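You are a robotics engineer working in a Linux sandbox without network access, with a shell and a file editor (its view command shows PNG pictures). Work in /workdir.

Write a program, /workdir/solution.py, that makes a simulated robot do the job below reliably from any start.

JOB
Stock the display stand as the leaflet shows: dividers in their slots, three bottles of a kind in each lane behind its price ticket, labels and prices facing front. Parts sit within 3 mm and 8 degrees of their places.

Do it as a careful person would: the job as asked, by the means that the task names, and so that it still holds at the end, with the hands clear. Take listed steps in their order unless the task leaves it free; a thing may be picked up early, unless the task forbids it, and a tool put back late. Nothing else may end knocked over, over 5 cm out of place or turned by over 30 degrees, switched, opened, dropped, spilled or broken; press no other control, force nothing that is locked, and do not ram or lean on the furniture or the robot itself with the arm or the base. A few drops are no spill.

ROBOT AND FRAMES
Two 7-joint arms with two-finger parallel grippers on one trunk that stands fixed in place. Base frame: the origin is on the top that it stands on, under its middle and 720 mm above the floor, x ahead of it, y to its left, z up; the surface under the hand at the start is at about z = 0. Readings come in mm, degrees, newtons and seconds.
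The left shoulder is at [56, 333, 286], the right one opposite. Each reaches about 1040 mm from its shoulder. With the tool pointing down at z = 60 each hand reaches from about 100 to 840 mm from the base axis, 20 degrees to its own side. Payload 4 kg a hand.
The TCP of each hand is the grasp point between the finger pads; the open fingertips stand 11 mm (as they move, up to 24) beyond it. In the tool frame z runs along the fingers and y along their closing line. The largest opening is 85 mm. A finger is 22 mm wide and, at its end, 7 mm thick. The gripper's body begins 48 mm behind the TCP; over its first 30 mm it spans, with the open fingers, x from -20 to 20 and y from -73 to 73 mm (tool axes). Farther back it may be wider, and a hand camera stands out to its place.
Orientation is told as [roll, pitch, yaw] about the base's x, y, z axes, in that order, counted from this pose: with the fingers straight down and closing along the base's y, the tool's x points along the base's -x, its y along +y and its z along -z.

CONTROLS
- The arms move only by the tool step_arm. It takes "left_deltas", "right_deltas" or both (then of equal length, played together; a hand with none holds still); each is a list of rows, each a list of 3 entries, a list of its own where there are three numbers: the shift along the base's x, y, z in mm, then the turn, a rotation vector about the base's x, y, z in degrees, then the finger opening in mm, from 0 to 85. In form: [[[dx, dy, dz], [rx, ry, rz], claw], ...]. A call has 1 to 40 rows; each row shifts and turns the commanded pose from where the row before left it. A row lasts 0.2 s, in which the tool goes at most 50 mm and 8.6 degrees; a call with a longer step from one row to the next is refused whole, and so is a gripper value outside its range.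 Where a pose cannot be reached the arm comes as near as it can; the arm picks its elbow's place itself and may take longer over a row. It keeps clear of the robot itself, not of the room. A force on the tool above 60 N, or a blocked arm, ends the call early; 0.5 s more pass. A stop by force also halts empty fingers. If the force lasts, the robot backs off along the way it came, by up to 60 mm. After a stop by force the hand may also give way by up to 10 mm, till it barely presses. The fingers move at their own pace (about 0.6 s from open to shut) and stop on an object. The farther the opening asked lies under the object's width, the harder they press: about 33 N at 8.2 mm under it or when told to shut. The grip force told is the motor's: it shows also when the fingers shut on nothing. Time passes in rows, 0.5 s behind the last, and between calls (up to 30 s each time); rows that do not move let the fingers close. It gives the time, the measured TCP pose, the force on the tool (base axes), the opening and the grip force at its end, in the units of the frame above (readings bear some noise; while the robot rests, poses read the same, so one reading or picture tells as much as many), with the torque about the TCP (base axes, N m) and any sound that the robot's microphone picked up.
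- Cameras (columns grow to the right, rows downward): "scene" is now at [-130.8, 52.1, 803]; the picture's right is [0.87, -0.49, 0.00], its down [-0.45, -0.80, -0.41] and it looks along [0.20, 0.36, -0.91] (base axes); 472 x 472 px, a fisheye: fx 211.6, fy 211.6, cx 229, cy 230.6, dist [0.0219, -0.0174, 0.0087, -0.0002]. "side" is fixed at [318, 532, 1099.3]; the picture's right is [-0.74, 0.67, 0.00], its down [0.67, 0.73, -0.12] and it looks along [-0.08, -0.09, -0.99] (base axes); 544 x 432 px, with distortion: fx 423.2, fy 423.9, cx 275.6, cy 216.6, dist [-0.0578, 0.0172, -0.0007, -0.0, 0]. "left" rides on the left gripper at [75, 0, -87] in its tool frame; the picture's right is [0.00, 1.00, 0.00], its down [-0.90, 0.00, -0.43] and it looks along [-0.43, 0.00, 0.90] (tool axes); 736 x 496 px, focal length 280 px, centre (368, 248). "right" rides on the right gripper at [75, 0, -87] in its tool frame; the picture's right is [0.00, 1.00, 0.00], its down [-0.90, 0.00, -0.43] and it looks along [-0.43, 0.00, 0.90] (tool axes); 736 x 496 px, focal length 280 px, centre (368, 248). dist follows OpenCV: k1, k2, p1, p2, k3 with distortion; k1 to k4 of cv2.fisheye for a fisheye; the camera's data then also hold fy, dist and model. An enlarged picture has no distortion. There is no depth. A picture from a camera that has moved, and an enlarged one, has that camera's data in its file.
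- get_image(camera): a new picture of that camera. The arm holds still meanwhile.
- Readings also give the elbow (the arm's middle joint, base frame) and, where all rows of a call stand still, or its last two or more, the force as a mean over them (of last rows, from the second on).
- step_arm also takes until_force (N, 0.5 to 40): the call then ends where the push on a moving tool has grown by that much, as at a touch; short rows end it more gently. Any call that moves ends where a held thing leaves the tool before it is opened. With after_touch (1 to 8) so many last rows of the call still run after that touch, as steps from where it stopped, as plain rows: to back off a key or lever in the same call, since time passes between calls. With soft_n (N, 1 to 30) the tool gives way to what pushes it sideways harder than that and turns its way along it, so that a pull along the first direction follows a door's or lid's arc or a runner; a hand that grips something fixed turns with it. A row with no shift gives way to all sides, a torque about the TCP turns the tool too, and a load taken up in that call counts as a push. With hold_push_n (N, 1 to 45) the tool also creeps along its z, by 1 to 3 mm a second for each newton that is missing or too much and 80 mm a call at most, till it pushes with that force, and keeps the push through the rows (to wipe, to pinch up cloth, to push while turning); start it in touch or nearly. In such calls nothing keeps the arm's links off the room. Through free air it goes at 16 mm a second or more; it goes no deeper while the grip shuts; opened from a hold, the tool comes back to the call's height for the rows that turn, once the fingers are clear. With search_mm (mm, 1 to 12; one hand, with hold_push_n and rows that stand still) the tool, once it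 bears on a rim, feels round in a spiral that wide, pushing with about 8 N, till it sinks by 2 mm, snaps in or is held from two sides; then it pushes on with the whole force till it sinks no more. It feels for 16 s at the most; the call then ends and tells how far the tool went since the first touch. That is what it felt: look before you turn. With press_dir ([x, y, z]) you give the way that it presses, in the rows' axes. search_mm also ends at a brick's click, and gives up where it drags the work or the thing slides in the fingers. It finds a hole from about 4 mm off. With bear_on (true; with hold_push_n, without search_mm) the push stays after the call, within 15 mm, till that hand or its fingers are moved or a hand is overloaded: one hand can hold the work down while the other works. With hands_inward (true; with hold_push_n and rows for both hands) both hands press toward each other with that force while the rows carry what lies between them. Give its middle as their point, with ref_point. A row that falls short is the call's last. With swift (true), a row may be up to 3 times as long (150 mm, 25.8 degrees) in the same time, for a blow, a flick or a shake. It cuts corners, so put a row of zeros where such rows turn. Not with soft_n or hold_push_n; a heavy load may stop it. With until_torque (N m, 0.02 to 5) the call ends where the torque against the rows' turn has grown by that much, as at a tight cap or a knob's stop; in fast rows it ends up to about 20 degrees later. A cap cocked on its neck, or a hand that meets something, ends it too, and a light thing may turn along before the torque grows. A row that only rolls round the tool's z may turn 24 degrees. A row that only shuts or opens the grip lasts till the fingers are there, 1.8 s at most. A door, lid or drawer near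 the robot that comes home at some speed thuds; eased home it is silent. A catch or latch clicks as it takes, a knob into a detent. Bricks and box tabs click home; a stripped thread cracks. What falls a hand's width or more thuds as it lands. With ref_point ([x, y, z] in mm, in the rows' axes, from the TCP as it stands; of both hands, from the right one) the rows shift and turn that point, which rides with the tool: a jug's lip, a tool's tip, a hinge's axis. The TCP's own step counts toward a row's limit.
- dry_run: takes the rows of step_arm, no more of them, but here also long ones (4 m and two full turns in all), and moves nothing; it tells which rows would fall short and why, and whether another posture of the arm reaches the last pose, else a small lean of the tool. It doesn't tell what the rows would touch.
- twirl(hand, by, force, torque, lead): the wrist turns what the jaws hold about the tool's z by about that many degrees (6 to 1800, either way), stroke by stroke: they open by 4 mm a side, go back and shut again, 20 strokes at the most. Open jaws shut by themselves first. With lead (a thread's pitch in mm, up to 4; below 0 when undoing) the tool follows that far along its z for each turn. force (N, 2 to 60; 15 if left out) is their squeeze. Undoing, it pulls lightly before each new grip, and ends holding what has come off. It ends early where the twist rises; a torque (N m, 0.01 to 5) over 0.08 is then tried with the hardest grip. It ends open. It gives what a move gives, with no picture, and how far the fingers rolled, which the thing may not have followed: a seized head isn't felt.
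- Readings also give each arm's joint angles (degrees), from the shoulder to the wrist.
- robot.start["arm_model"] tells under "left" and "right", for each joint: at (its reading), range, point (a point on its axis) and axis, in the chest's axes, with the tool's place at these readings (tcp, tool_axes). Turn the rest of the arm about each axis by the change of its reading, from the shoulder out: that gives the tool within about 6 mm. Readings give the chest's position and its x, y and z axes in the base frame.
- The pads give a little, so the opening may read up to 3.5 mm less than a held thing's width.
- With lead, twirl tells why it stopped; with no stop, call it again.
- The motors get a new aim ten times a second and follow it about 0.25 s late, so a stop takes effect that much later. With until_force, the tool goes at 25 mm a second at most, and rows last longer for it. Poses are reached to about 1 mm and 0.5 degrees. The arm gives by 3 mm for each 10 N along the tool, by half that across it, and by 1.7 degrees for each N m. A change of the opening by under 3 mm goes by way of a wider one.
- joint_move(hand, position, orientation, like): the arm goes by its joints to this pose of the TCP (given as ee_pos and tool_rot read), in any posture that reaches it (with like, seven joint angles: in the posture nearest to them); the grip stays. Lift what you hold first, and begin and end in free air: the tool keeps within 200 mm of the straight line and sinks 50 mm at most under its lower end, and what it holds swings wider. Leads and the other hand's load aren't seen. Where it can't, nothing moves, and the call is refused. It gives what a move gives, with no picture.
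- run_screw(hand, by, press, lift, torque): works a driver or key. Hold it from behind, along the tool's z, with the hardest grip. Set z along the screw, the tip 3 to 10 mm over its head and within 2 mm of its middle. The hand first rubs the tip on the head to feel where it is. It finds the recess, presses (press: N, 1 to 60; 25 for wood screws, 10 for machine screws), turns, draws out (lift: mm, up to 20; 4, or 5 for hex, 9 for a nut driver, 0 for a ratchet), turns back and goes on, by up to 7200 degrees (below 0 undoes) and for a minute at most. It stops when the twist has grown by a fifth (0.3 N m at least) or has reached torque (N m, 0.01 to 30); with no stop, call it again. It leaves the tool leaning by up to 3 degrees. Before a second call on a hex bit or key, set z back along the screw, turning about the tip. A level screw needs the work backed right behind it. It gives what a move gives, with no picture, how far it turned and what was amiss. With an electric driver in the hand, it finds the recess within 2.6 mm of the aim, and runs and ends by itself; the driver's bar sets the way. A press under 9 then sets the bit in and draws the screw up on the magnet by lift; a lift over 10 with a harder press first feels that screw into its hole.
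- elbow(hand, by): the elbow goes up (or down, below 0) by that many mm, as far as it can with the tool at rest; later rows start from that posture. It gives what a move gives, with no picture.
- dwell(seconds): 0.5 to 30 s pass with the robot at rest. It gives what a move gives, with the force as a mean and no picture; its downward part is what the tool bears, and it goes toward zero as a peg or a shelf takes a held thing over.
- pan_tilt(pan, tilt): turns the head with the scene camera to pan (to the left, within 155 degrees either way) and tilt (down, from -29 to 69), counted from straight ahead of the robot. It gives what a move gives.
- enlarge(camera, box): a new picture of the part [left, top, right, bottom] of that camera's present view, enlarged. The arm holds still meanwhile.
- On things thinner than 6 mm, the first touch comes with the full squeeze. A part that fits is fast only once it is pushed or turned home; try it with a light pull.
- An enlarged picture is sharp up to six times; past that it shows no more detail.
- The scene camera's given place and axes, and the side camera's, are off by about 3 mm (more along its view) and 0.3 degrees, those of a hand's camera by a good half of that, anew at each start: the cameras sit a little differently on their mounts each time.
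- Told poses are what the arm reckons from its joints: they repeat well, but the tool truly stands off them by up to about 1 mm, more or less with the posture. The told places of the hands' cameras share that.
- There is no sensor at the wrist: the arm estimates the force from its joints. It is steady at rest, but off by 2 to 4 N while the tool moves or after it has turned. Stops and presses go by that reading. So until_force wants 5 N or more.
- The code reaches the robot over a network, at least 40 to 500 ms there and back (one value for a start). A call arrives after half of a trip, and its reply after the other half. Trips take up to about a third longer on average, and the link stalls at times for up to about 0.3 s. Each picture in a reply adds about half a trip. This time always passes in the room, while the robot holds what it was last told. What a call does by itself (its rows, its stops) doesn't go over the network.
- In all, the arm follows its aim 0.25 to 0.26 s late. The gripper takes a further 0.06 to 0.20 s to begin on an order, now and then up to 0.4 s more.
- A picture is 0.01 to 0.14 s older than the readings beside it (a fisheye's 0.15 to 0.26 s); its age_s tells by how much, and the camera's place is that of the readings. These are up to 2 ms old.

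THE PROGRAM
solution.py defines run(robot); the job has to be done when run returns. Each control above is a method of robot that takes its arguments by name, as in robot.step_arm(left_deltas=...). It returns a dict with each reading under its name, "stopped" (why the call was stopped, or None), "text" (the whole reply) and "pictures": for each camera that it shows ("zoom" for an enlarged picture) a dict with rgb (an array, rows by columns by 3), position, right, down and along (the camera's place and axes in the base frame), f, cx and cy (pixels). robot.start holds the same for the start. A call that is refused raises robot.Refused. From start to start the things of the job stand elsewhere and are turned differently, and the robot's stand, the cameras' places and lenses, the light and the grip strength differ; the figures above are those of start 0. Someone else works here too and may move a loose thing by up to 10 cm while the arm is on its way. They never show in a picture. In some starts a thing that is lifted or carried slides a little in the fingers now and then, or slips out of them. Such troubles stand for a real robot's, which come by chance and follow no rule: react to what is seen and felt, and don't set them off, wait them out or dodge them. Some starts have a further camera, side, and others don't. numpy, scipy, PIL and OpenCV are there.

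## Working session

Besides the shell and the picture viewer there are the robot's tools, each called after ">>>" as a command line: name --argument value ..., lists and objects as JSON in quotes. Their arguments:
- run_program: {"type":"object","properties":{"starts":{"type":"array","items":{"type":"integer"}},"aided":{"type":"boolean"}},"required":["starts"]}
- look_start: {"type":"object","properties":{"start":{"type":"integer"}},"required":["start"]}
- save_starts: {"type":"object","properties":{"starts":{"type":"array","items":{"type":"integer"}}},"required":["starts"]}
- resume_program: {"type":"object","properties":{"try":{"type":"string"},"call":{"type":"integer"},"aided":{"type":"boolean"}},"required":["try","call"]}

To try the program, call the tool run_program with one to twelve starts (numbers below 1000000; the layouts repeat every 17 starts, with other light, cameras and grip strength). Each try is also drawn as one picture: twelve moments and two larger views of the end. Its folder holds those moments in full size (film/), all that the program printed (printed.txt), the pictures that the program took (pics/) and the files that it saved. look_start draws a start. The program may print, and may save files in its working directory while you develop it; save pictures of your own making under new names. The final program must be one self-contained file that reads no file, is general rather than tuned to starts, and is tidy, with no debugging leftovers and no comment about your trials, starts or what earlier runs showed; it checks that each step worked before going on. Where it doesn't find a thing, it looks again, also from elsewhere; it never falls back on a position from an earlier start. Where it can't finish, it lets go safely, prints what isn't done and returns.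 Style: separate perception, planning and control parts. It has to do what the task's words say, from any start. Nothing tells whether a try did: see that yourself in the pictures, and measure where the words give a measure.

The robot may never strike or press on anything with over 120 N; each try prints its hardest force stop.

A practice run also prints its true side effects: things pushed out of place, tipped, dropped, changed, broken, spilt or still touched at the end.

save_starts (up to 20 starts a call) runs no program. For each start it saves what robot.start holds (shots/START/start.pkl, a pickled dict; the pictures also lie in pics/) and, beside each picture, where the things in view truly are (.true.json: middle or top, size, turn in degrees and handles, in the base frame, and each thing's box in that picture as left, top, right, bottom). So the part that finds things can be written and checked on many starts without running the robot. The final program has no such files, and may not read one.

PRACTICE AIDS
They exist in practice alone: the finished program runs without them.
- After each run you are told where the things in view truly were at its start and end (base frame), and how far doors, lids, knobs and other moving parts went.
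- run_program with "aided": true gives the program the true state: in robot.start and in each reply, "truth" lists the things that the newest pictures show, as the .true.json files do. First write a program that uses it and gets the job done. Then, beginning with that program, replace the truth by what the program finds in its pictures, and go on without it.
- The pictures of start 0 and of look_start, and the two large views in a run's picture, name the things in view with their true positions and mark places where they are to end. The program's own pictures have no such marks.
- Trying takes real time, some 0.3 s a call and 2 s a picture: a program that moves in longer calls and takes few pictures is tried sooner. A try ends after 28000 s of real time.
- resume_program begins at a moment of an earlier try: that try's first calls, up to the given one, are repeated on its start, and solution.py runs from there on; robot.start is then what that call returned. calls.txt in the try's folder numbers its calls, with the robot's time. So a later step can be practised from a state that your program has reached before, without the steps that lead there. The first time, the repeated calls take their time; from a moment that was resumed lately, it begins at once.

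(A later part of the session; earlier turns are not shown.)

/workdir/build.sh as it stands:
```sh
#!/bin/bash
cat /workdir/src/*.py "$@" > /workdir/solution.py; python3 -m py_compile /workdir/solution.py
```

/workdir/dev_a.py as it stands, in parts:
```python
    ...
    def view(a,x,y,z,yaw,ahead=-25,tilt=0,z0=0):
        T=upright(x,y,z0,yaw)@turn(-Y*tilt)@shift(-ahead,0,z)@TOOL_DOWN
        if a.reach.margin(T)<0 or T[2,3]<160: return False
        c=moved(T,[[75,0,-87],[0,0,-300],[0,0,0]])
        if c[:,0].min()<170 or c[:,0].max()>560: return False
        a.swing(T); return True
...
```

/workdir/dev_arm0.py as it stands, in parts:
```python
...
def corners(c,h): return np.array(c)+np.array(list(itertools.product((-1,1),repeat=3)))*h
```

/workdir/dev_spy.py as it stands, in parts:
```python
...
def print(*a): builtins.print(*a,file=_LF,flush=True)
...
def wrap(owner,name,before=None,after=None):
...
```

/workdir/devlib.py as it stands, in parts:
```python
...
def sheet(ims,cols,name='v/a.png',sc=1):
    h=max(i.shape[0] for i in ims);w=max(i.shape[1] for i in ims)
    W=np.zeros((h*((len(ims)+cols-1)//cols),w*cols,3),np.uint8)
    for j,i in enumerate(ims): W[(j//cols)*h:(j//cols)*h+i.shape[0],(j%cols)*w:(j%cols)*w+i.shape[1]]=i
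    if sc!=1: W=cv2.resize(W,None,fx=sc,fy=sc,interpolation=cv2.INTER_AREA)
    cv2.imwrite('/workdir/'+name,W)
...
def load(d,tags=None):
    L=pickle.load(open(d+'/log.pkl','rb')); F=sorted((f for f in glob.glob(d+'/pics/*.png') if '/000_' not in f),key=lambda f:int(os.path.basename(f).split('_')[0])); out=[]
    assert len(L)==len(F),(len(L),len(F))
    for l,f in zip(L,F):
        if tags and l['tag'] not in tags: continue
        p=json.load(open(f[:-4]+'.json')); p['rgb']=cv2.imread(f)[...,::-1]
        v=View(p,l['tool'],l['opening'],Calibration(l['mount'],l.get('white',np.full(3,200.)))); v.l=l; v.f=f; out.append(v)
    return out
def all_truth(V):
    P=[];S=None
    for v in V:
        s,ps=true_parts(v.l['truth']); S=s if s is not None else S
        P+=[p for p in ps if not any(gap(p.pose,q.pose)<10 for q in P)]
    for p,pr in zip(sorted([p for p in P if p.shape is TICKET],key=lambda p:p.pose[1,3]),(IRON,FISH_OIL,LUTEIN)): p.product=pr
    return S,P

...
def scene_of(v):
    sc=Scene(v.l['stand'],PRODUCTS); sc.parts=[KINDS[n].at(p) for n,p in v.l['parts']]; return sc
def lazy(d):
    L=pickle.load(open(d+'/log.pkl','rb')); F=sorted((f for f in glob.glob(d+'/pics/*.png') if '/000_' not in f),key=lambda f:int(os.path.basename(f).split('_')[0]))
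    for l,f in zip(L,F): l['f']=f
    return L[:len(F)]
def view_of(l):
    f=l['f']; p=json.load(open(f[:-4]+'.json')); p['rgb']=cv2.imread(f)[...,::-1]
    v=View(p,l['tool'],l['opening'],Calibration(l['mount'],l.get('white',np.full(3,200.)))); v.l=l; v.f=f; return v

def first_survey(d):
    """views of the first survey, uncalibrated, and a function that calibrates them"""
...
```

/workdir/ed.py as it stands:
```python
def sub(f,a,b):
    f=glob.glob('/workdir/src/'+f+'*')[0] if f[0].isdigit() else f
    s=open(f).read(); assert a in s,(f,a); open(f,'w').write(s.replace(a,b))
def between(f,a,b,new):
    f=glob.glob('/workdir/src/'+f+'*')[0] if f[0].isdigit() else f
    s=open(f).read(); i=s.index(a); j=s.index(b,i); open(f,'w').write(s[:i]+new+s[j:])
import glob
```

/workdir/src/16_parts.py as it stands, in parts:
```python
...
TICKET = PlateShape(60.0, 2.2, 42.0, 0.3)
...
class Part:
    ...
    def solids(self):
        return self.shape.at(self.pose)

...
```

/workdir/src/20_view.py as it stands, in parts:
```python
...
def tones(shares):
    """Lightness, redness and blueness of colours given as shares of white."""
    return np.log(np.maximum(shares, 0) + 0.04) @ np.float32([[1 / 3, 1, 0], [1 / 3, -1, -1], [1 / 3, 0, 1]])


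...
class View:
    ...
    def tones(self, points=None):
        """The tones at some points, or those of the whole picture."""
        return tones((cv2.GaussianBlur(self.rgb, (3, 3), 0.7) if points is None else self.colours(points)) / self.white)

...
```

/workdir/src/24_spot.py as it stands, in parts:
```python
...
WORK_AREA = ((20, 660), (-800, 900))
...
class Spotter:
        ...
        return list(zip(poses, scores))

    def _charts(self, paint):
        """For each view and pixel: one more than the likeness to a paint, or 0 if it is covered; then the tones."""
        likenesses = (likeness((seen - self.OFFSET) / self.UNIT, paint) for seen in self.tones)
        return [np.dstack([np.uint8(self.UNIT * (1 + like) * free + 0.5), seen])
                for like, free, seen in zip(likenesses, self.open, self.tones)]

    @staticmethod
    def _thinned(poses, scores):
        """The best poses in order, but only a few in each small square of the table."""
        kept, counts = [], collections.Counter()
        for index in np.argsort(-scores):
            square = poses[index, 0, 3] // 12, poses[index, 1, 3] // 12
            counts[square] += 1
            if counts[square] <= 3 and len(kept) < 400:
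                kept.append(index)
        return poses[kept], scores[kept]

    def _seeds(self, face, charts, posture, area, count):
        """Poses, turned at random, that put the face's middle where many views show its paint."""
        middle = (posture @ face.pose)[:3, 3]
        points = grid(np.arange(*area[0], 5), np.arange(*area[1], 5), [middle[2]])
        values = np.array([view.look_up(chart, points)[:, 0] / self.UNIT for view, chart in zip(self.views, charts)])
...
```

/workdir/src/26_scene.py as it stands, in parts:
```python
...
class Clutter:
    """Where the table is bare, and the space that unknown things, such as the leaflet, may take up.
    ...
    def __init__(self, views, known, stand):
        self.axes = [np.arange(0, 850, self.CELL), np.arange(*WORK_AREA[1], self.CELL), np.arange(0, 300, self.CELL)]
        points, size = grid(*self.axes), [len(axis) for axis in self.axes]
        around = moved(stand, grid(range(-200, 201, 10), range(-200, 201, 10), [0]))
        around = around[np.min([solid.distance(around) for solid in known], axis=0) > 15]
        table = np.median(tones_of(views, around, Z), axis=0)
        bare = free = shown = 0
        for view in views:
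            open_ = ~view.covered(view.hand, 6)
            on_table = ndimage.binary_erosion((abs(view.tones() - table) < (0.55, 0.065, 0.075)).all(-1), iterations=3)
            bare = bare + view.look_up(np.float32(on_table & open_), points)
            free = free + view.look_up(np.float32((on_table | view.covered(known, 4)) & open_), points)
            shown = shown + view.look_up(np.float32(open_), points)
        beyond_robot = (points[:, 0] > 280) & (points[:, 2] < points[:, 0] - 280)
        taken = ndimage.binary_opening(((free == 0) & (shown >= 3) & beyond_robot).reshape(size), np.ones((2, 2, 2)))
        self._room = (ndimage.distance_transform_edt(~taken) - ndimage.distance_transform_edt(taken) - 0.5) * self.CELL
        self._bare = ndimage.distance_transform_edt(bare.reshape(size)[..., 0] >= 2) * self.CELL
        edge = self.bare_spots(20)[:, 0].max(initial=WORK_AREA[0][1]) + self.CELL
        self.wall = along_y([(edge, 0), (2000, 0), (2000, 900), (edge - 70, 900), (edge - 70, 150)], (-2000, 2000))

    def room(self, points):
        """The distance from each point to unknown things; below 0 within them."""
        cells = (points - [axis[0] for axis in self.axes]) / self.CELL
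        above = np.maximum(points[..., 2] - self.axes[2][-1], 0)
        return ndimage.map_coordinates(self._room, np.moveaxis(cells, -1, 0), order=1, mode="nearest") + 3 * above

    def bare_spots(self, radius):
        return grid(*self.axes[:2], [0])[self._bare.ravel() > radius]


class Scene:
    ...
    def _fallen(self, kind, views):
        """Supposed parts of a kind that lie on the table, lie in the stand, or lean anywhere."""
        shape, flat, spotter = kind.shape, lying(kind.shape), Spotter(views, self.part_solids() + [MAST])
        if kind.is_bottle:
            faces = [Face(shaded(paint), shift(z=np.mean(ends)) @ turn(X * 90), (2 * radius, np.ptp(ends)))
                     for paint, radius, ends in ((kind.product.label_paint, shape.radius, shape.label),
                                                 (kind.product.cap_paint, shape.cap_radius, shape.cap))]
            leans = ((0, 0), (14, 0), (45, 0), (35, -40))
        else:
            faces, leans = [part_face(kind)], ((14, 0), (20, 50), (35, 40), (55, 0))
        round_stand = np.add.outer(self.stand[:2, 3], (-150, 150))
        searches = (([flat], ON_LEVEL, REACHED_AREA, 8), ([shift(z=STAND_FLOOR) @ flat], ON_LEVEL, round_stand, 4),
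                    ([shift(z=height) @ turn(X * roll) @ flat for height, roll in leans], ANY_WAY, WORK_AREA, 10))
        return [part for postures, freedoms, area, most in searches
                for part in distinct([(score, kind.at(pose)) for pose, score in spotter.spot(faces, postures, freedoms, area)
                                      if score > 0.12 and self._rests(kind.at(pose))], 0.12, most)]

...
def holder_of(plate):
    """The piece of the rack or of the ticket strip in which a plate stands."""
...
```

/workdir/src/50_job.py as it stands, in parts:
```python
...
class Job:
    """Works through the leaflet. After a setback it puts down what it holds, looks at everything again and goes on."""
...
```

View /workdir/v/a.png

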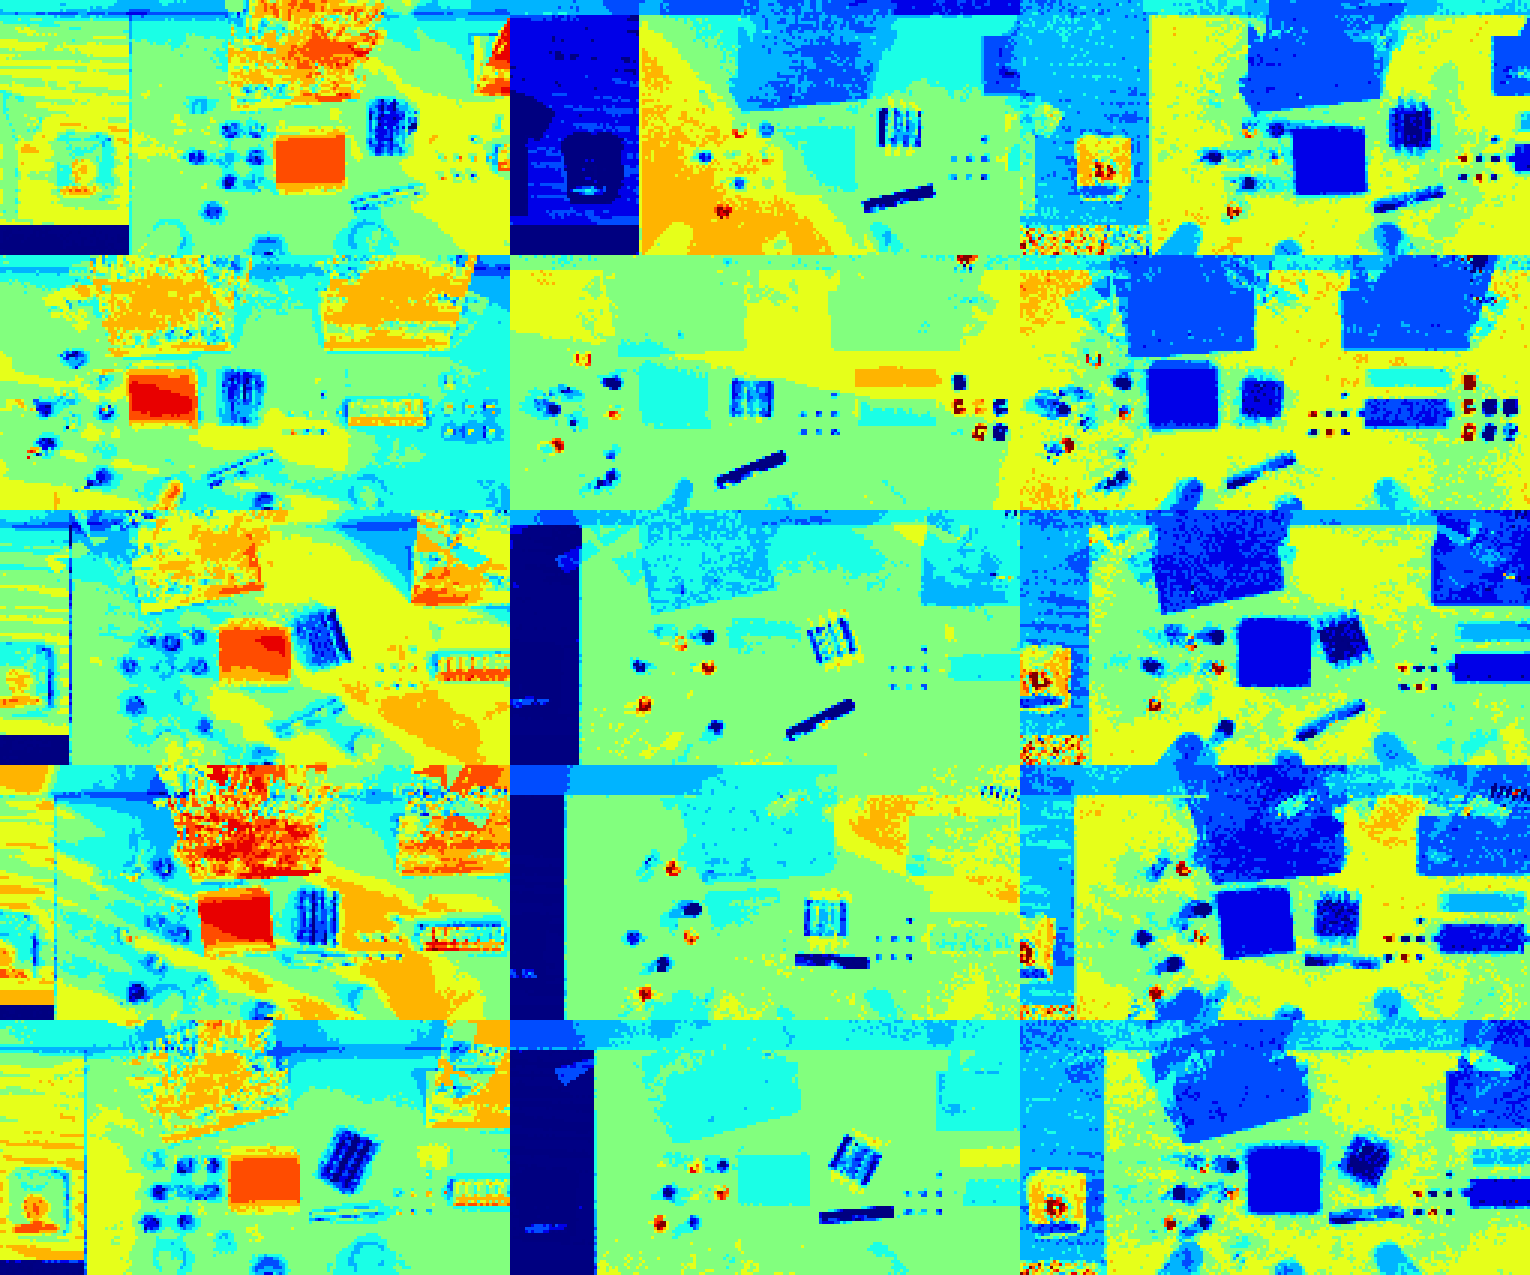

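```bash
cd /workdir && python3 - <<'E'
exec(open('ed.py').read())
sub('26','''            on_table = ndimage.binary_erosion((abs(view.tones() - table) < (0.55, 0.065, 0.075)).all(-1), iterations=3)
''','''            on_table = ndimage.binary_erosion(self._like_table(view.tones() - table), iterations=3)
''')
sub('26','''    def room(self, points):''','''    @staticmethod
    def _like_table(differences):
        """Where tones differ from the table's no more than light, shade and their warm and cool casts explain."""
        lighter, redder, bluer = cv2.split(cv2.GaussianBlur(differences, (0, 0), 1.5))
        cooler, greener = (bluer - redder) / 2, -(bluer + redder) / 2
        return (abs(lighter) < 0.7) & (abs(cooler) < 0.15) & (greener < 0.08) & (greener > 0.2 * cooler.clip(0) - 0.035)

    def room(self, points):''')
E
cat > t51.py <<'E'
exec(open('devlib.py').read())
ims=[]
for d in sys.argv[1:]:
    V,cal=first_survey(d); S,P=all_truth(V); cal(S)
    sc=scene_of(view_of(next(x for x in lazy(d) if x['tag']=='examine')))
    for p in sc.parts:
        if not p.is_bottle: sc.holders+=holder_of(p)
    c=Clutter(V,sc.solids(),sc.stand); print(d,len(c.bare_spots(50)),c.wall.corners[:,0].min())
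    im=cv2.cvtColor(np.uint8(np.clip(c._bare*3,0,200)),8); h=((c._room<0)*c.axes[2]).max(2); im[...,1]=np.maximum(im[...,1],np.clip(h,0,255)); im=cv2.resize(im,None,fx=5,fy=5,interpolation=0)
    for s in sc.solids(): cv2.polylines(im,[cv2.convexHull(np.int32((s.corners[:,[1,0]]-[-800,0])/3+2))],True,(0,0,255))
    ims.append(im[::-1,::-1])
sheet(ims,3)
E
python3 t51.py runs/023_start{208,258,222,227,213,220,245,15,115} runs/019_start{102,106,113}
```

```text
runs/023_start208 1508 785.0
runs/023_start258 1681 785.0
runs/023_start222 1523 710.0
runs/023_start227 1422 740.0
runs/023_start213 1491 740.0
runs/023_start220 1368 665.0
runs/023_start245 1961 770.0
runs/023_start15 1647 710.0
runs/023_start115 1600 725.0
runs/019_start102 1691 710.0
runs/019_start106 1477 725.0
runs/019_start113 1749 710.0
```

View /workdir/v/a.png

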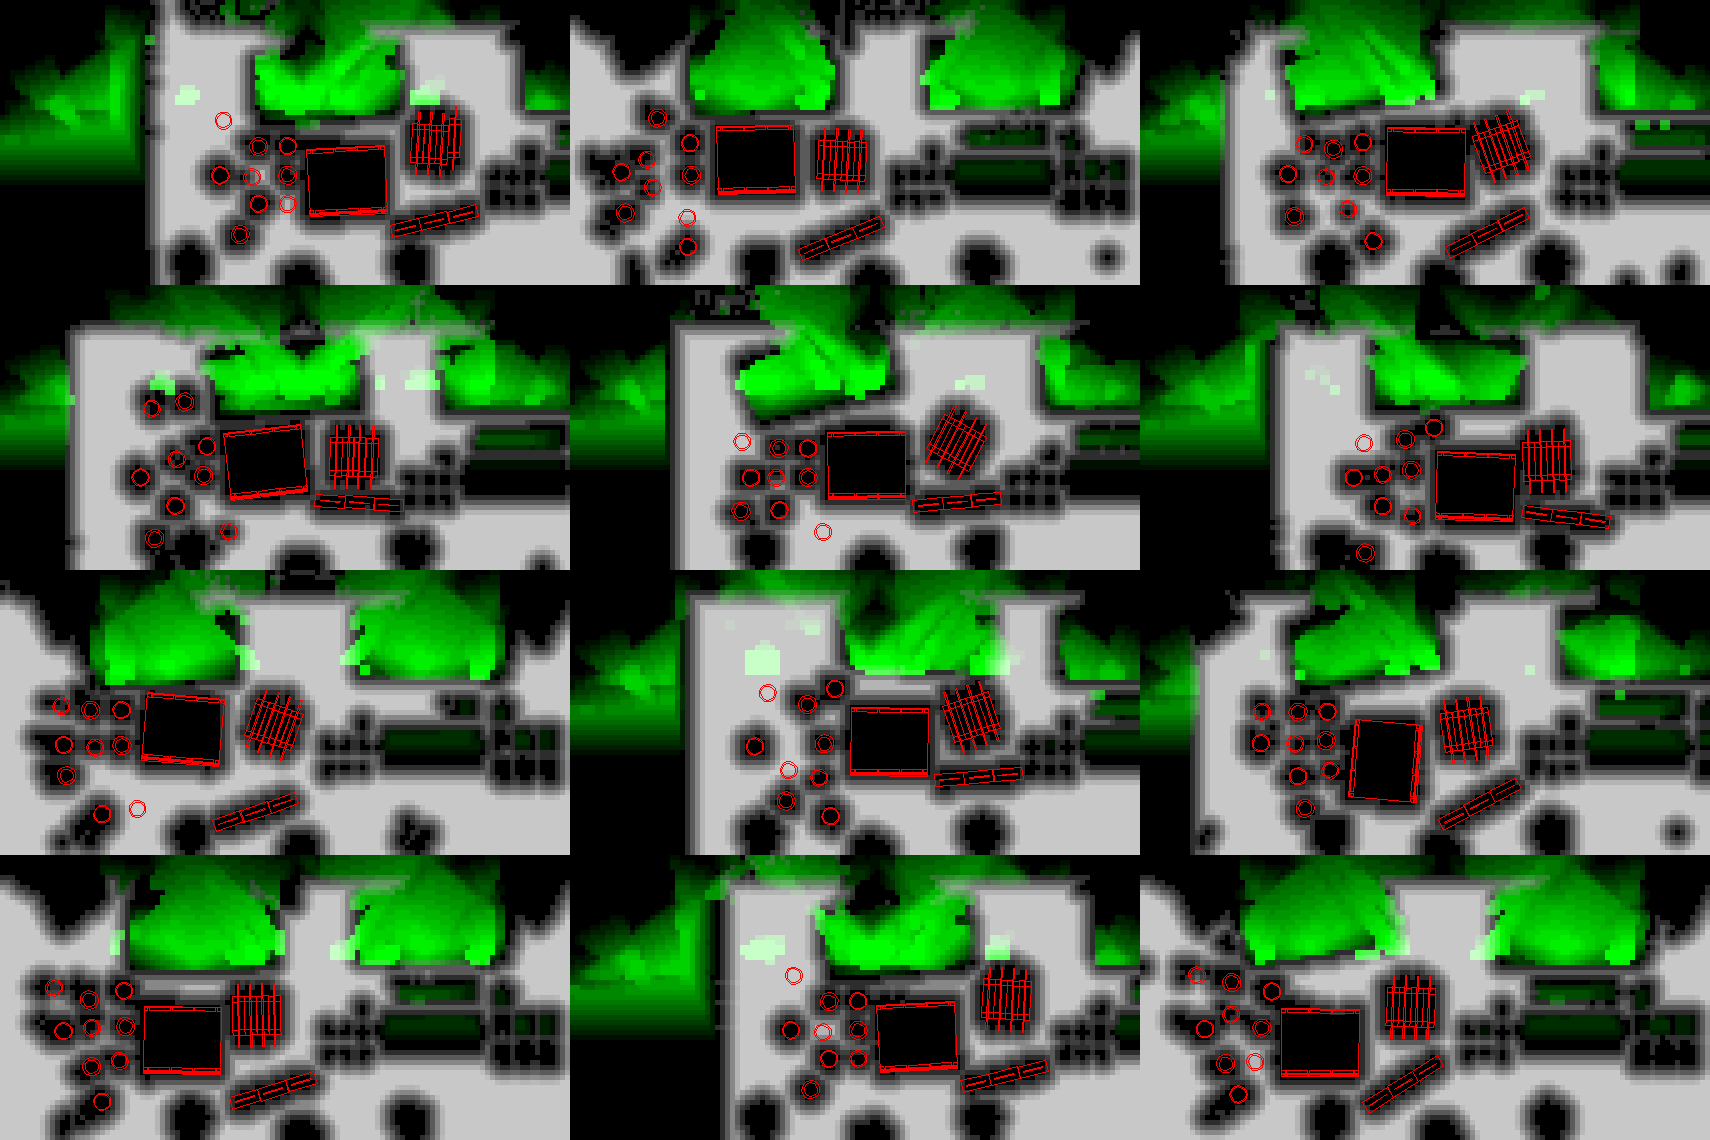

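```bash
cd /workdir && python3 - <<'E'
exec(open('ed.py').read())
sub('26','''        edge = self.bare_spots(20)[:, 0].max(initial=WORK_AREA[0][1]) + self.CELL
''','''        farthest = ((self._bare > 2 * self.CELL) * self.axes[0][:, None]).max(0)
        edge = max(np.percentile(farthest, 95) + 2 * self.CELL, WORK_AREA[0][1] + self.CELL)
''')
E
python3 t51.py runs/023_start{208,258,222,227,213,220,245,15,115} runs/019_start{102,106,113} | tr '\n' ' '; python3 t49.py 023_208 1047
```

```text
runs/023_start208 1508 730.2499999999999 runs/023_start258 1681 725.0 runs/023_start222 1523 710.0 runs/023_start227 1422 665.0 runs/023_start213 1491 665.0 runs/023_start220 1368 665.0 runs/023_start245 1961 725.0 runs/023_start15 1647 710.0 runs/023_start115 1600 710.0 runs/019_start102 1691 710.0 runs/019_start106 1477 710.0 runs/019_start113 1749 710.0 1793 2352 [[  0.  -1.   0. 375.]
 [  1.   0.   0. 115.]
 [  0.   0.   1.   0.]
 [  0.   0.   0.   1.]]
```

```bash
cd /workdir && python3 - <<'E'
exec(open('ed.py').read())
sub('26','((14, 0), (20, 50), (35, 40), (55, 0))','((14, 0), (20, 50), (22, 90), (35, 40), (55, 0))')
E
cat > dev_plates.py <<'E'

P_BOTTLE,P_PLATE,MOST_DROPS=0,0,3
Job.STAGE_ENDS=(4,7)
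def _p(s,arm,pose):
    global P_PLATE
    P_PLATE=0.6 if arm.load.part.shape is TICKET else 0.15
wrap(Hands,'insert',_p)
E
./build.sh dev_spy.py dev_drop.py dev_plates.py
```

```text
(no output)
```

>>> run_program --starts '[200,201,202,203,205,206,207,209]' --aided true

```text
start 200: the program ran to its end; ended at 853 s after 450 calls; force stops 0; side effects: none; picture: runs/025_start200/film.png
truly, at the start (base frame, mm): display stand middle [276.0, 168.0, 37.0], turned -5.0 degrees; lane divider middle [361.0, -23.0, 30.0], turned -82.0 degrees; lane divider middle [366.0, -58.0, 30.0], turned -82.0 degrees; lane divider middle [371.0, -94.0, 30.0], turned -82.0 degrees; lane divider middle [376.0, -130.0, 30.0], turned -82.0 degrees; price ticket middle [187.0, -193.0, 29.0], turned -62.0 degrees; price ticket middle [103.0, -38.0, 29.0], turned -62.0 degrees; price ticket middle [145.0, -115.0, 29.0], turned -62.0 degrees; sealed lutein bottle middle [247.0, 334.0, 51.0], turned -49.0 degrees; sealed iron bottle middle [230.0, 431.0, 57.0], turned -161.0 degrees; sealed fish oil bottle middle [135.0, 410.0, 47.0], turned -101.0 degrees; sealed fish oil bottle middle [337.0, 346.0, 47.0], turned -106.0 degrees; sealed lutein bottle middle [328.0, 439.0, 51.0], turned 1.0 degrees; sealed iron bottle middle [329.0, 542.0, 57.0], turned -84.0 degrees; sealed iron bottle middle [424.0, 341.0, 57.0], turned -36.0 degrees; sealed fish oil bottle middle [422.0, 430.0, 47.0], turned -175.0 degrees
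truly, at the end (base frame, mm): display stand middle [276.0, 169.0, 37.0], turned -4.0 degrees; lane divider middle [175.0, 180.0, 36.0], turned -4.0 degrees; lane divider middle [243.0, 175.0, 36.0], turned -4.0 degrees; lane divider middle [311.0, 170.0, 36.0], turned -4.0 degrees; lane divider middle [379.0, 166.0, 36.0], turned -4.0 degrees; price ticket middle [202.0, 79.0, 35.0], turned 176.0 degrees; price ticket middle [270.0, 73.0, 35.0], turned 176.0 degrees; price ticket middle [337.0, 68.0, 35.0], turned -4.0 degrees; sealed lutein bottle middle [247.0, 334.0, 51.0], turned -49.0 degrees; sealed iron bottle middle [230.0, 431.0, 57.0], turned -161.0 degrees; sealed fish oil bottle middle [135.0, 410.0, 47.0], turned -101.0 degrees; sealed fish oil bottle middle [337.0, 346.0, 47.0], turned -106.0 degrees; sealed lutein bottle middle [328.0, 439.0, 51.0], turned 1.0 degrees; sealed iron bottle middle [329.0, 542.0, 57.0], turned -84.0 degrees; sealed iron bottle middle [424.0, 341.0, 57.0], turned -36.0 degrees; sealed fish oil bottle middle [422.0, 430.0, 47.0], turned -175.0 degrees

start 201: the program crashed; ended at 727 s after 366 calls; force stops 0; side effects: none; picture: runs/025_start201/film.png
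truly, at the start (base frame, mm): display stand middle [298.0, -44.0, 37.0], turned -84.0 degrees; lane divider middle [375.0, -230.0, 30.0], turned -89.0 degrees; lane divider middle [375.0, -266.0, 30.0], turned -89.0 degrees; lane divider middle [376.0, -302.0, 30.0], turned -89.0 degrees; lane divider middle [376.0, -338.0, 30.0], turned -89.0 degrees; price ticket middle [174.0, -397.0, 29.0], turned -105.0 degrees; price ticket middle [219.0, -227.0, 29.0], turned -105.0 degrees; price ticket middle [196.0, -312.0, 29.0], turned -105.0 degrees; sealed lutein bottle middle [225.0, 149.0, 51.0], turned -47.0 degrees; sealed iron bottle middle [135.0, 188.0, 57.0], turned -134.0 degrees; sealed fish oil bottle middle [205.0, 310.0, 47.0], turned -91.0 degrees; sealed fish oil bottle middle [323.0, 140.0, 47.0], turned -125.0 degrees; sealed lutein bottle middle [322.0, 224.0, 51.0], turned -13.0 degrees; sealed iron bottle middle [319.0, 313.0, 57.0], turned -85.0 degrees; sealed iron bottle middle [431.0, 131.0, 57.0], turned -9.0 degrees; sealed fish oil bottle middle [411.0, 231.0, 47.0], turned -165.0 degrees
truly, at the end (base frame, mm): display stand middle [298.0, -44.0, 37.0], turned -84.0 degrees; lane divider middle [258.0, 54.0, 43.0], turned 96.0 degrees; lane divider middle [299.0, -10.0, 36.0], turned 96.0 degrees; lane divider middle [306.0, -77.0, 36.0], turned 96.0 degrees; lane divider middle [313.0, -145.0, 36.0], turned -84.0 degrees; price ticket middle [159.0, -73.0, 30.0], turned 102.0 degrees; price ticket middle [219.0, -227.0, 29.0], turned -105.0 degrees; price ticket middle [196.0, -312.0, 29.0], turned -105.0 degrees; sealed lutein bottle middle [225.0, 149.0, 51.0], turned -47.0 degrees; sealed iron bottle middle [135.0, 188.0,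 57.0], turned -134.0 degrees; sealed fish oil bottle middle [205.0, 310.0, 47.0], turned -91.0 degrees; sealed fish oil bottle middle [323.0, 140.0, 47.0], turned -125.0 degrees; sealed lutein bottle middle [322.0, 224.0, 51.0], turned -13.0 degrees; sealed iron bottle middle [319.0, 313.0, 57.0], turned -85.0 degrees; sealed iron bottle middle [431.0, 131.0, 57.0], turned -9.0 degrees; sealed fish oil bottle middle [411.0, 231.0, 47.0], turned -165.0 degrees
Traceback (most recent call last):
  File "solution.py", line 2446, in run
    try: Job(Spy(robot)).run(); print('END',stamp())
         ~~~~~~~~~~~~~~~~~~~^^
  File "solution.py", line 2409, in w
    r=f(*a,**k)
  File "solution.py", line 2203, in run
    if self._try(self.free_hands, self.survey, self.stock):
       ~~~~~~~~~^^^^^^^^^^^^^^^^^^^^^^^^^^^^^^^^^^^^^^^^^^
  File "solution.py", line 2474, in _try
    if SAME[-2:]==[True,True]: raise SystemError('no progress')
                               ^^^^^^^^^^^^^^^^^^^^^^^^^^^^^^^^
SystemError: no progress

start 202: the program crashed; ended at 478 s after 206 calls; force stops 0; side effects: lane divider is still touched; picture: runs/025_start202/film.png
truly, at the start (base frame, mm): display stand middle [335.0, -52.0, 37.0], turned -90.0 degrees; lane divider middle [392.0, -248.0, 30.0], turned -72.0 degrees; lane divider middle [403.0, -282.0, 30.0], turned -72.0 degrees; lane divider middle [414.0, -316.0, 30.0], turned -72.0 degrees; lane divider middle [425.0, -351.0, 30.0], turned -72.0 degrees; price ticket middle [236.0, -408.0, 29.0], turned -85.0 degrees; price ticket middle [222.0, -233.0, 29.0], turned -85.0 degrees; price ticket middle [229.0, -321.0, 29.0], turned -85.0 degrees; sealed lutein bottle middle [228.0, 157.0, 51.0], turned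 -75.0 degrees; sealed iron bottle middle [111.0, 124.0, 57.0], turned 116.0 degrees; sealed fish oil bottle middle [156.0, 257.0, 47.0], turned -69.0 degrees; sealed fish oil bottle middle [328.0, 141.0, 47.0], turned -124.0 degrees; sealed lutein bottle middle [249.0, 249.0, 51.0], turned -44.0 degrees; sealed iron bottle middle [320.0, 349.0, 57.0], turned -72.0 degrees; sealed iron bottle middle [494.0, 109.0, 57.0], turned -9.0 degrees; sealed fish oil bottle middle [447.0, 191.0, 47.0], turned -170.0 degrees
truly, at the end (base frame, mm): display stand middle [335.0, -52.0, 37.0], turned -90.0 degrees; lane divider middle [339.0, 103.0, 306.0], turned 76.0 degrees; lane divider middle [403.0, -282.0, 30.0], turned -72.0 degrees; lane divider middle [414.0, -316.0, 30.0], turned -72.0 degrees; lane divider middle [425.0, -351.0, 30.0], turned -72.0 degrees; price ticket middle [236.0, -408.0, 29.0], turned -85.0 degrees; price ticket middle [222.0, -233.0, 29.0], turned -85.0 degrees; price ticket middle [229.0, -321.0, 29.0], turned -85.0 degrees; sealed lutein bottle middle [274.0, 182.0, 51.0], turned -76.0 degrees; sealed iron bottle middle [111.0, 124.0, 57.0], turned 116.0 degrees; sealed fish oil bottle middle [156.0, 257.0, 47.0], turned -69.0 degrees; sealed fish oil bottle middle [345.0, 220.0, 47.0], turned -151.0 degrees; sealed lutein bottle middle [249.0, 249.0, 51.0], turned -44.0 degrees; sealed iron bottle middle [320.0, 349.0, 57.0], turned -72.0 degrees; sealed iron bottle middle [494.0, 109.0, 57.0], turned -9.0 degrees; sealed fish oil bottle middle [447.0, 191.0, 47.0], turned -170.0 degrees
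Traceback (most recent call last):
  File "solution.py", line 2446, in run
    try: Job(Spy(robot)).run(); print('END',stamp())
         ~~~~~~~~~~~~~~~~~~~^^
  File "solution.py", line 2409, in w
    r=f(*a,**k)
  File "solution.py", line 2203, in run
    if self._try(self.free_hands, self.survey, self.stock):
       ~~~~~~~~~^^^^^^^^^^^^^^^^^^^^^^^^^^^^^^^^^^^^^^^^^^
  File "solution.py", line 2474, in _try
    if SAME[-2:]==[True,True]: raise SystemError('no progress')
                               ^^^^^^^^^^^^^^^^^^^^^^^^^^^^^^^^
SystemError: no progress

start 203: the program crashed; ended at 972 s after 457 calls; force stops 0; side effects: none; picture: runs/025_start203/film.png
truly, at the start (base frame, mm): display stand middle [245.0, -101.0, 37.0], turned -92.0 degrees; lane divider middle [319.0, -262.0, 30.0], turned -88.0 degrees; lane divider middle [320.0, -298.0, 30.0], turned -88.0 degrees; lane divider middle [321.0, -334.0, 30.0], turned -88.0 degrees; lane divider middle [323.0, -370.0, 30.0], turned -88.0 degrees; price ticket middle [142.0, -460.0, 29.0], turned -97.0 degrees; price ticket middle [163.0, -285.0, 29.0], turned -97.0 degrees; price ticket middle [153.0, -373.0, 29.0], turned -97.0 degrees; sealed lutein bottle middle [158.0, 88.0, 51.0], turned -47.0 degrees; sealed iron bottle middle [187.0, 177.0, 57.0], turned -155.0 degrees; sealed fish oil bottle middle [47.0, 230.0, 47.0], turned -101.0 degrees; sealed fish oil bottle middle [295.0, 90.0, 47.0], turned -124.0 degrees; sealed lutein bottle middle [282.0, 176.0, 51.0], turned -19.0 degrees; sealed iron bottle middle [273.0, 264.0, 57.0], turned -80.0 degrees; sealed iron bottle middle [423.0, 23.0, 57.0], turned -57.0 degrees; sealed fish oil bottle middle [387.0, 109.0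, 47.0], turned 174.0 degrees
truly, at the end (base frame, mm): display stand middle [245.0, -101.0, 37.0], turned -92.0 degrees; lane divider middle [252.0, 1.0, 36.0], turned 88.0 degrees; lane divider middle [250.0, -67.0, 36.0], turned 88.0 degrees; lane divider middle [248.0, -135.0, 36.0], turned 88.0 degrees; lane divider middle [246.0, -203.0, 36.0], turned -92.0 degrees; price ticket middle [117.0, -25.0, 1.0], turned 83.0 degrees; price ticket middle [163.0, -285.0, 29.0], turned -97.0 degrees; price ticket middle [153.0, -373.0, 29.0], turned -97.0 degrees; sealed lutein bottle middle [158.0, 88.0, 51.0], turned -47.0 degrees; sealed iron bottle middle [187.0, 177.0, 57.0], turned -155.0 degrees; sealed fish oil bottle middle [47.0, 230.0, 47.0], turned -101.0 degrees; sealed fish oil bottle middle [295.0, 90.0, 47.0], turned -124.0 degrees; sealed lutein bottle middle [282.0, 176.0, 51.0], turned -19.0 degrees; sealed iron bottle middle [273.0, 264.0, 57.0], turned -80.0 degrees; sealed iron bottle middle [423.0, 23.0, 57.0], turned -57.0 degrees; sealed fish oil bottle middle [387.0, 109.0, 47.0], turned 174.0 degrees
Traceback (most recent call last):
  File "solution.py", line 2446, in run
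    try: Job(Spy(robot)).run(); print('END',stamp())
         ~~~~~~~~~~~~~~~~~~~^^
  File "solution.py", line 2409, in w
    r=f(*a,**k)
  File "solution.py", line 2203, in run
    if self._try(self.free_hands, self.survey, self.stock):
       ~~~~~~~~~^^^^^^^^^^^^^^^^^^^^^^^^^^^^^^^^^^^^^^^^^^
  File "solution.py", line 2474, in _try
    if SAME[-2:]==[True,True]: raise SystemError('no progress')
                               ^^^^^^^^^^^^^^^^^^^^^^^^^^^^^^^^
SystemError: no progress

start 205: the program crashed; ended at 966 s after 460 calls; force stops 0; side effects: none; picture: runs/025_start205/film.png
truly, at the start (base frame, mm): display stand middle [361.0, 45.0, 37.0], turned -91.0 degrees; lane divider middle [390.0, -130.0, 30.0], turned -71.0 degrees; lane divider middle [402.0, -164.0, 30.0], turned -71.0 degrees; lane divider middle [414.0, -198.0, 30.0], turned -71.0 degrees; lane divider middle [426.0, -232.0, 30.0], turned -71.0 degrees; price ticket middle [190.0, -219.0, 29.0], turned -63.0 degrees; price ticket middle [111.0, -62.0, 29.0], turned -63.0 degrees; price ticket middle [151.0, -140.0, 29.0], turned -63.0 degrees; sealed lutein bottle middle [221.0, 279.0, 51.0], turned -33.0 degrees; sealed iron bottle middle [125.0, 204.0, 57.0], turned -162.0 degrees; sealed fish oil bottle middle [200.0, 442.0, 47.0], turned -102.0 degrees; sealed fish oil bottle middle [323.0, 234.0, 47.0], turned -120.0 degrees; sealed lutein bottle middle [317.0, 347.0, 51.0], turned -24.0 degrees; sealed iron bottle middle [326.0, 460.0, 57.0], turned -101.0 degrees; sealed iron bottle middle [422.0, 234.0, 57.0], turned -45.0 degrees; sealed fish oil bottle middle [402.0, 322.0, 47.0], turned -170.0 degrees
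truly, at the end (base frame, mm): display stand middle [359.0, 73.0, 37.0], turned -102.0 degrees; lane divider middle [342.0, -28.0, 36.0], turned -102.0 degrees; lane divider middle [356.0, 38.0, 36.0], turned -102.0 degrees; lane divider middle [370.0, 105.0, 36.0], turned 78.0 degrees; lane divider middle [385.0, 171.0, 36.0], turned 78.0 degrees; price ticket middle [280.0, 159.0, 35.0], turned -102.0 degrees; price ticket middle [297.0, 16.0, 15.0], turned -8.0 degrees; price ticket middle [150.0, -140.0, 29.0], turned -63.0 degrees; sealed lutein bottle middle [221.0, 279.0, 51.0], turned -33.0 degrees; sealed iron bottle middle [125.0, 204.0, 57.0], turned -162.0 degrees; sealed fish oil bottle middle [200.0, 442.0, 47.0], turned -102.0 degrees; sealed fish oil bottle middle [323.0, 234.0, 47.0], turned -120.0 degrees; sealed lutein bottle middle [317.0, 347.0, 51.0], turned -24.0 degrees; sealed iron bottle middle [326.0, 460.0, 57.0], turned -101.0 degrees; sealed iron bottle middle [422.0, 234.0, 57.0], turned -45.0 degrees; sealed fish oil bottle middle [402.0, 322.0, 47.0], turned -170.0 degrees
Traceback (most recent call last):
  File "solution.py", line 2446, in run
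    try: Job(Spy(robot)).run(); print('END',stamp())
         ~~~~~~~~~~~~~~~~~~~^^
  File "solution.py", line 2409, in w
    r=f(*a,**k)
  File "solution.py", line 2203, in run
    if self._try(self.free_hands, self.survey, self.stock):
       ~~~~~~~~~^^^^^^^^^^^^^^^^^^^^^^^^^^^^^^^^^^^^^^^^^^
  File "solution.py", line 2474, in _try
    if SAME[-2:]==[True,True]: raise SystemError('no progress')
                               ^^^^^^^^^^^^^^^^^^^^^^^^^^^^^^^^
SystemError: no progress

start 206: the program crashed; ended at 712 s after 371 calls; force stops 0; side effects: none; picture: runs/025_start206/film.png
truly, at the start (base frame, mm): display stand middle [312.0, 358.0, 37.0], turned -85.0 degrees; lane divider middle [391.0, 181.0, 30.0], turned -84.0 degrees; lane divider middle [395.0, 145.0, 30.0], turned -84.0 degrees; lane divider middle [399.0, 110.0, 30.0], turned -84.0 degrees; lane divider middle [403.0, 74.0, 30.0], turned -84.0 degrees; price ticket middle [156.0, 32.0, 29.0], turned -74.0 degrees; price ticket middle [107.0, 201.0, 29.0], turned -74.0 degrees; price ticket middle [131.0, 116.0, 29.0], turned -74.0 degrees; sealed lutein bottle middle [237.0, 545.0, 51.0], turned -48.0 degrees; sealed iron bottle middle [149.0, 520.0, 57.0], turned 175.0 degrees; sealed fish oil bottle middle [142.0, 718.0, 47.0], turned -103.0 degrees; sealed fish oil bottle middle [337.0, 539.0, 47.0], turned -121.0 degrees; sealed lutein bottle middle [284.0, 641.0, 51.0], turned -39.0 degrees; sealed iron bottle middle [321.0, 725.0, 57.0], turned -86.0 degrees; sealed iron bottle middle [446.0, 540.0, 57.0], turned -60.0 degrees; sealed fish oil bottle middle [441.0, 630.0, 47.0], turned -180.0 degrees
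truly, at the end (base frame, mm): display stand middle [312.0, 358.0, 37.0], turned -85.0 degrees; lane divider middle [320.0, 325.0, 36.0], turned -85.0 degrees; lane divider middle [307.0, 460.0, 36.0], turned -85.0 degrees; lane divider middle [325.0, 258.0, 36.0], turned -85.0 degrees; lane divider middle [313.0, 393.0, 36.0], turned 95.0 degrees; price ticket middle [210.0, 418.0, 35.0], turned -85.0 degrees; price ticket middle [143.0, 217.0, 1.0], turned -73.0 degrees; price ticket middle [131.0, 116.0, 29.0], turned -74.0 degrees; sealed lutein bottle middle [237.0, 545.0, 51.0], turned -48.0 degrees; sealed iron bottle middle [149.0, 520.0, 57.0], turned 175.0 degrees; sealed fish oil bottle middle [142.0, 718.0, 47.0], turned -103.0 degrees; sealed fish oil bottle middle [337.0, 539.0, 47.0], turned -121.0 degrees; sealed lutein bottle middle [284.0, 641.0, 51.0], turned -39.0 degrees; sealed iron bottle middle [321.0, 725.0, 57.0], turned -86.0 degrees; sealed iron bottle middle [446.0, 540.0, 57.0], turned -60.0 degrees; sealed fish oil bottle middle [441.0, 630.0, 47.0], turned -180.0 degrees
Traceback (most recent call last):
  File "solution.py", line 2446, in run
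    try: Job(Spy(robot)).run(); print('END',stamp())
         ~~~~~~~~~~~~~~~~~~~^^
  File "solution.py", line 2409, in w
    r=f(*a,**k)
  File "solution.py", line 2203, in run
    if self._try(self.free_hands, self.survey, self.stock):
       ~~~~~~~~~^^^^^^^^^^^^^^^^^^^^^^^^^^^^^^^^^^^^^^^^^^
  File "solution.py", line 2474, in _try
    if SAME[-2:]==[True,True]: raise SystemError('no progress')
                               ^^^^^^^^^^^^^^^^^^^^^^^^^^^^^^^^
SystemError: no progress

start 207: the program crashed; ended at 542 s after 255 calls; force stops 0; side effects: none; picture: runs/025_start207/film.png
truly, at the start (base frame, mm): display stand middle [369.0, 348.0, 37.0], turned -89.0 degrees; lane divider middle [370.0, 142.0, 30.0], turned -93.0 degrees; lane divider middle [368.0, 106.0, 30.0], turned -93.0 degrees; lane divider middle [366.0, 70.0, 30.0], turned -93.0 degrees; lane divider middle [364.0, 34.0, 30.0], turned -93.0 degrees; price ticket middle [167.0, 9.0, 29.0], turned -68.0 degrees; price ticket middle [100.0, 172.0, 29.0], turned -68.0 degrees; price ticket middle [134.0, 91.0, 29.0], turned -68.0 degrees; sealed lutein bottle middle [196.0, 552.0, 51.0], turned -60.0 degrees; sealed iron bottle middle [108.0, 550.0, 57.0], turned 169.0 degrees; sealed fish oil bottle middle [211.0, 738.0, 47.0], turned -40.0 degrees; sealed fish oil bottle middle [323.0, 540.0, 47.0], turned -125.0 degrees; sealed lutein bottle middle [286.0, 656.0, 51.0], turned 1.0 degrees; sealed iron bottle middle [332.0, 749.0, 57.0], turned -94.0 degrees; sealed iron bottle middle [419.0, 544.0, 57.0], turned -27.0 degrees; sealed fish oil bottle middle [495.0, 640.0, 47.0], turned 177.0 degrees
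truly, at the end (base frame, mm): display stand middle [369.0, 348.0, 37.0], turned -89.0 degrees; lane divider middle [370.0, 147.0, 30.0], turned -93.0 degrees; lane divider middle [379.0, 125.0, 29.0], turned -93.0 degrees; lane divider middle [373.0, 382.0, 36.0], turned -89.0 degrees; lane divider middle [371.0, 450.0, 36.0], turned -89.0 degrees; price ticket middle [167.0, 9.0, 29.0], turned -68.0 degrees; price ticket middle [100.0, 172.0, 29.0], turned -68.0 degrees; price ticket middle [134.0, 91.0, 29.0], turned -68.0 degrees; sealed lutein bottle middle [196.0, 552.0, 51.0], turned -60.0 degrees; sealed iron bottle middle [108.0, 550.0, 57.0], turned 169.0 degrees; sealed fish oil bottle middle [211.0, 738.0, 47.0], turned -40.0 degrees; sealed fish oil bottle middle [323.0, 540.0, 47.0], turned -125.0 degrees; sealed lutein bottle middle [286.0, 656.0, 51.0], turned 1.0 degrees; sealed iron bottle middle [332.0, 749.0, 57.0], turned -94.0 degrees; sealed iron bottle middle [419.0, 544.0, 57.0], turned -27.0 degrees; sealed fish oil bottle middle [495.0, 640.0, 47.0], turned 177.0 degrees
Traceback (most recent call last):
  File "solution.py", line 2446, in run
    try: Job(Spy(robot)).run(); print('END',stamp())
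         ~~~~~~~~~~~~~~~~~~~^^
  File "solution.py", line 2409, in w
    r=f(*a,**k)
  File "solution.py", line 2203, in run
    if self._try(self.free_hands, self.survey, self.stock):
       ~~~~~~~~~^^^^^^^^^^^^^^^^^^^^^^^^^^^^^^^^^^^^^^^^^^
  File "solution.py", line 2474, in _try
    if SAME[-2:]==[True,True]: raise SystemError('no progress')
                               ^^^^^^^^^^^^^^^^^^^^^^^^^^^^^^^^
SystemError: no progress

start 209: the program crashed; ended at 970 s after 470 calls; force stops 0; side effects: none; picture: runs/025_start209/film.png
truly, at the start (base frame, mm): display stand middle [291.0, 168.0, 37.0], turned -89.0 degrees; lane divider middle [432.0, -38.0, 30.0], turned -111.0 degrees; lane divider middle [420.0, -72.0, 30.0], turned -111.0 degrees; lane divider middle [407.0, -105.0, 30.0], turned -111.0 degrees; lane divider middle [394.0, -139.0, 30.0], turned -111.0 degrees; price ticket middle [146.0, -200.0, 29.0], turned -115.0 degrees; price ticket middle [222.0, -41.0, 29.0], turned -115.0 degrees; price ticket middle [184.0, -121.0, 29.0], turned -115.0 degrees; sealed lutein bottle middle [237.0, 340.0, 51.0], turned -50.0 degrees; sealed iron bottle middle [237.0, 427.0, 57.0], turned -155.0 degrees; sealed fish oil bottle middle [143.0, 442.0, 47.0], turned -61.0 degrees; sealed fish oil bottle middle [323.0, 340.0, 47.0], turned -125.0 degrees; sealed lutein bottle middle [320.0, 445.0, 51.0], turned -8.0 degrees; sealed iron bottle middle [325.0, 549.0, 57.0], turned -83.0 degrees; sealed iron bottle middle [409.0, 340.0, 57.0], turned -35.0 degrees; sealed fish oil bottle middle [409.0, 427.0, 47.0], turned -170.0 degrees
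truly, at the end (base frame, mm): display stand middle [291.0, 168.0, 37.0], turned -89.0 degrees; lane divider middle [294.0, 271.0, 36.0], turned 91.0 degrees; lane divider middle [298.0, 66.0, 36.0], turned -89.0 degrees; lane divider middle [295.0, 202.0, 36.0], turned -89.0 degrees; lane divider middle [296.0, 135.0, 36.0], turned -89.0 degrees; price ticket middle [197.0, 186.0, 43.0], turned -88.0 degrees; price ticket middle [224.0, -43.0, 29.0], turned -116.0 degrees; price ticket middle [187.0, -122.0, 29.0], turned -116.0 degrees; sealed lutein bottle middle [237.0, 340.0, 51.0], turned -50.0 degrees; sealed iron bottle middle [237.0, 427.0, 57.0], turned -155.0 degrees; sealed fish oil bottle middle [143.0, 442.0, 47.0], turned -61.0 degrees; sealed fish oil bottle middle [323.0, 340.0, 47.0], turned -125.0 degrees; sealed lutein bottle middle [320.0, 445.0, 51.0], turned -8.0 degrees; sealed iron bottle middle [325.0, 549.0, 57.0], turned -83.0 degrees; sealed iron bottle middle [409.0, 340.0, 57.0], turned -35.0 degrees; sealed fish oil bottle middle [409.0, 427.0, 47.0], turned -170.0 degrees
Traceback (most recent call last):
  File "solution.py", line 2446, in run
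    try: Job(Spy(robot)).run(); print('END',stamp())
         ~~~~~~~~~~~~~~~~~~~^^
  File "solution.py", line 2409, in w
    r=f(*a,**k)
  File "solution.py", line 2203, in run
    if self._try(self.free_hands, self.survey, self.stock):
       ~~~~~~~~~^^^^^^^^^^^^^^^^^^^^^^^^^^^^^^^^^^^^^^^^^^
  File "solution.py", line 2474, in _try
    if SAME[-2:]==[True,True]: raise SystemError('no progress')
                               ^^^^^^^^^^^^^^^^^^^^^^^^^^^^^^^^
SystemError: no progress
```

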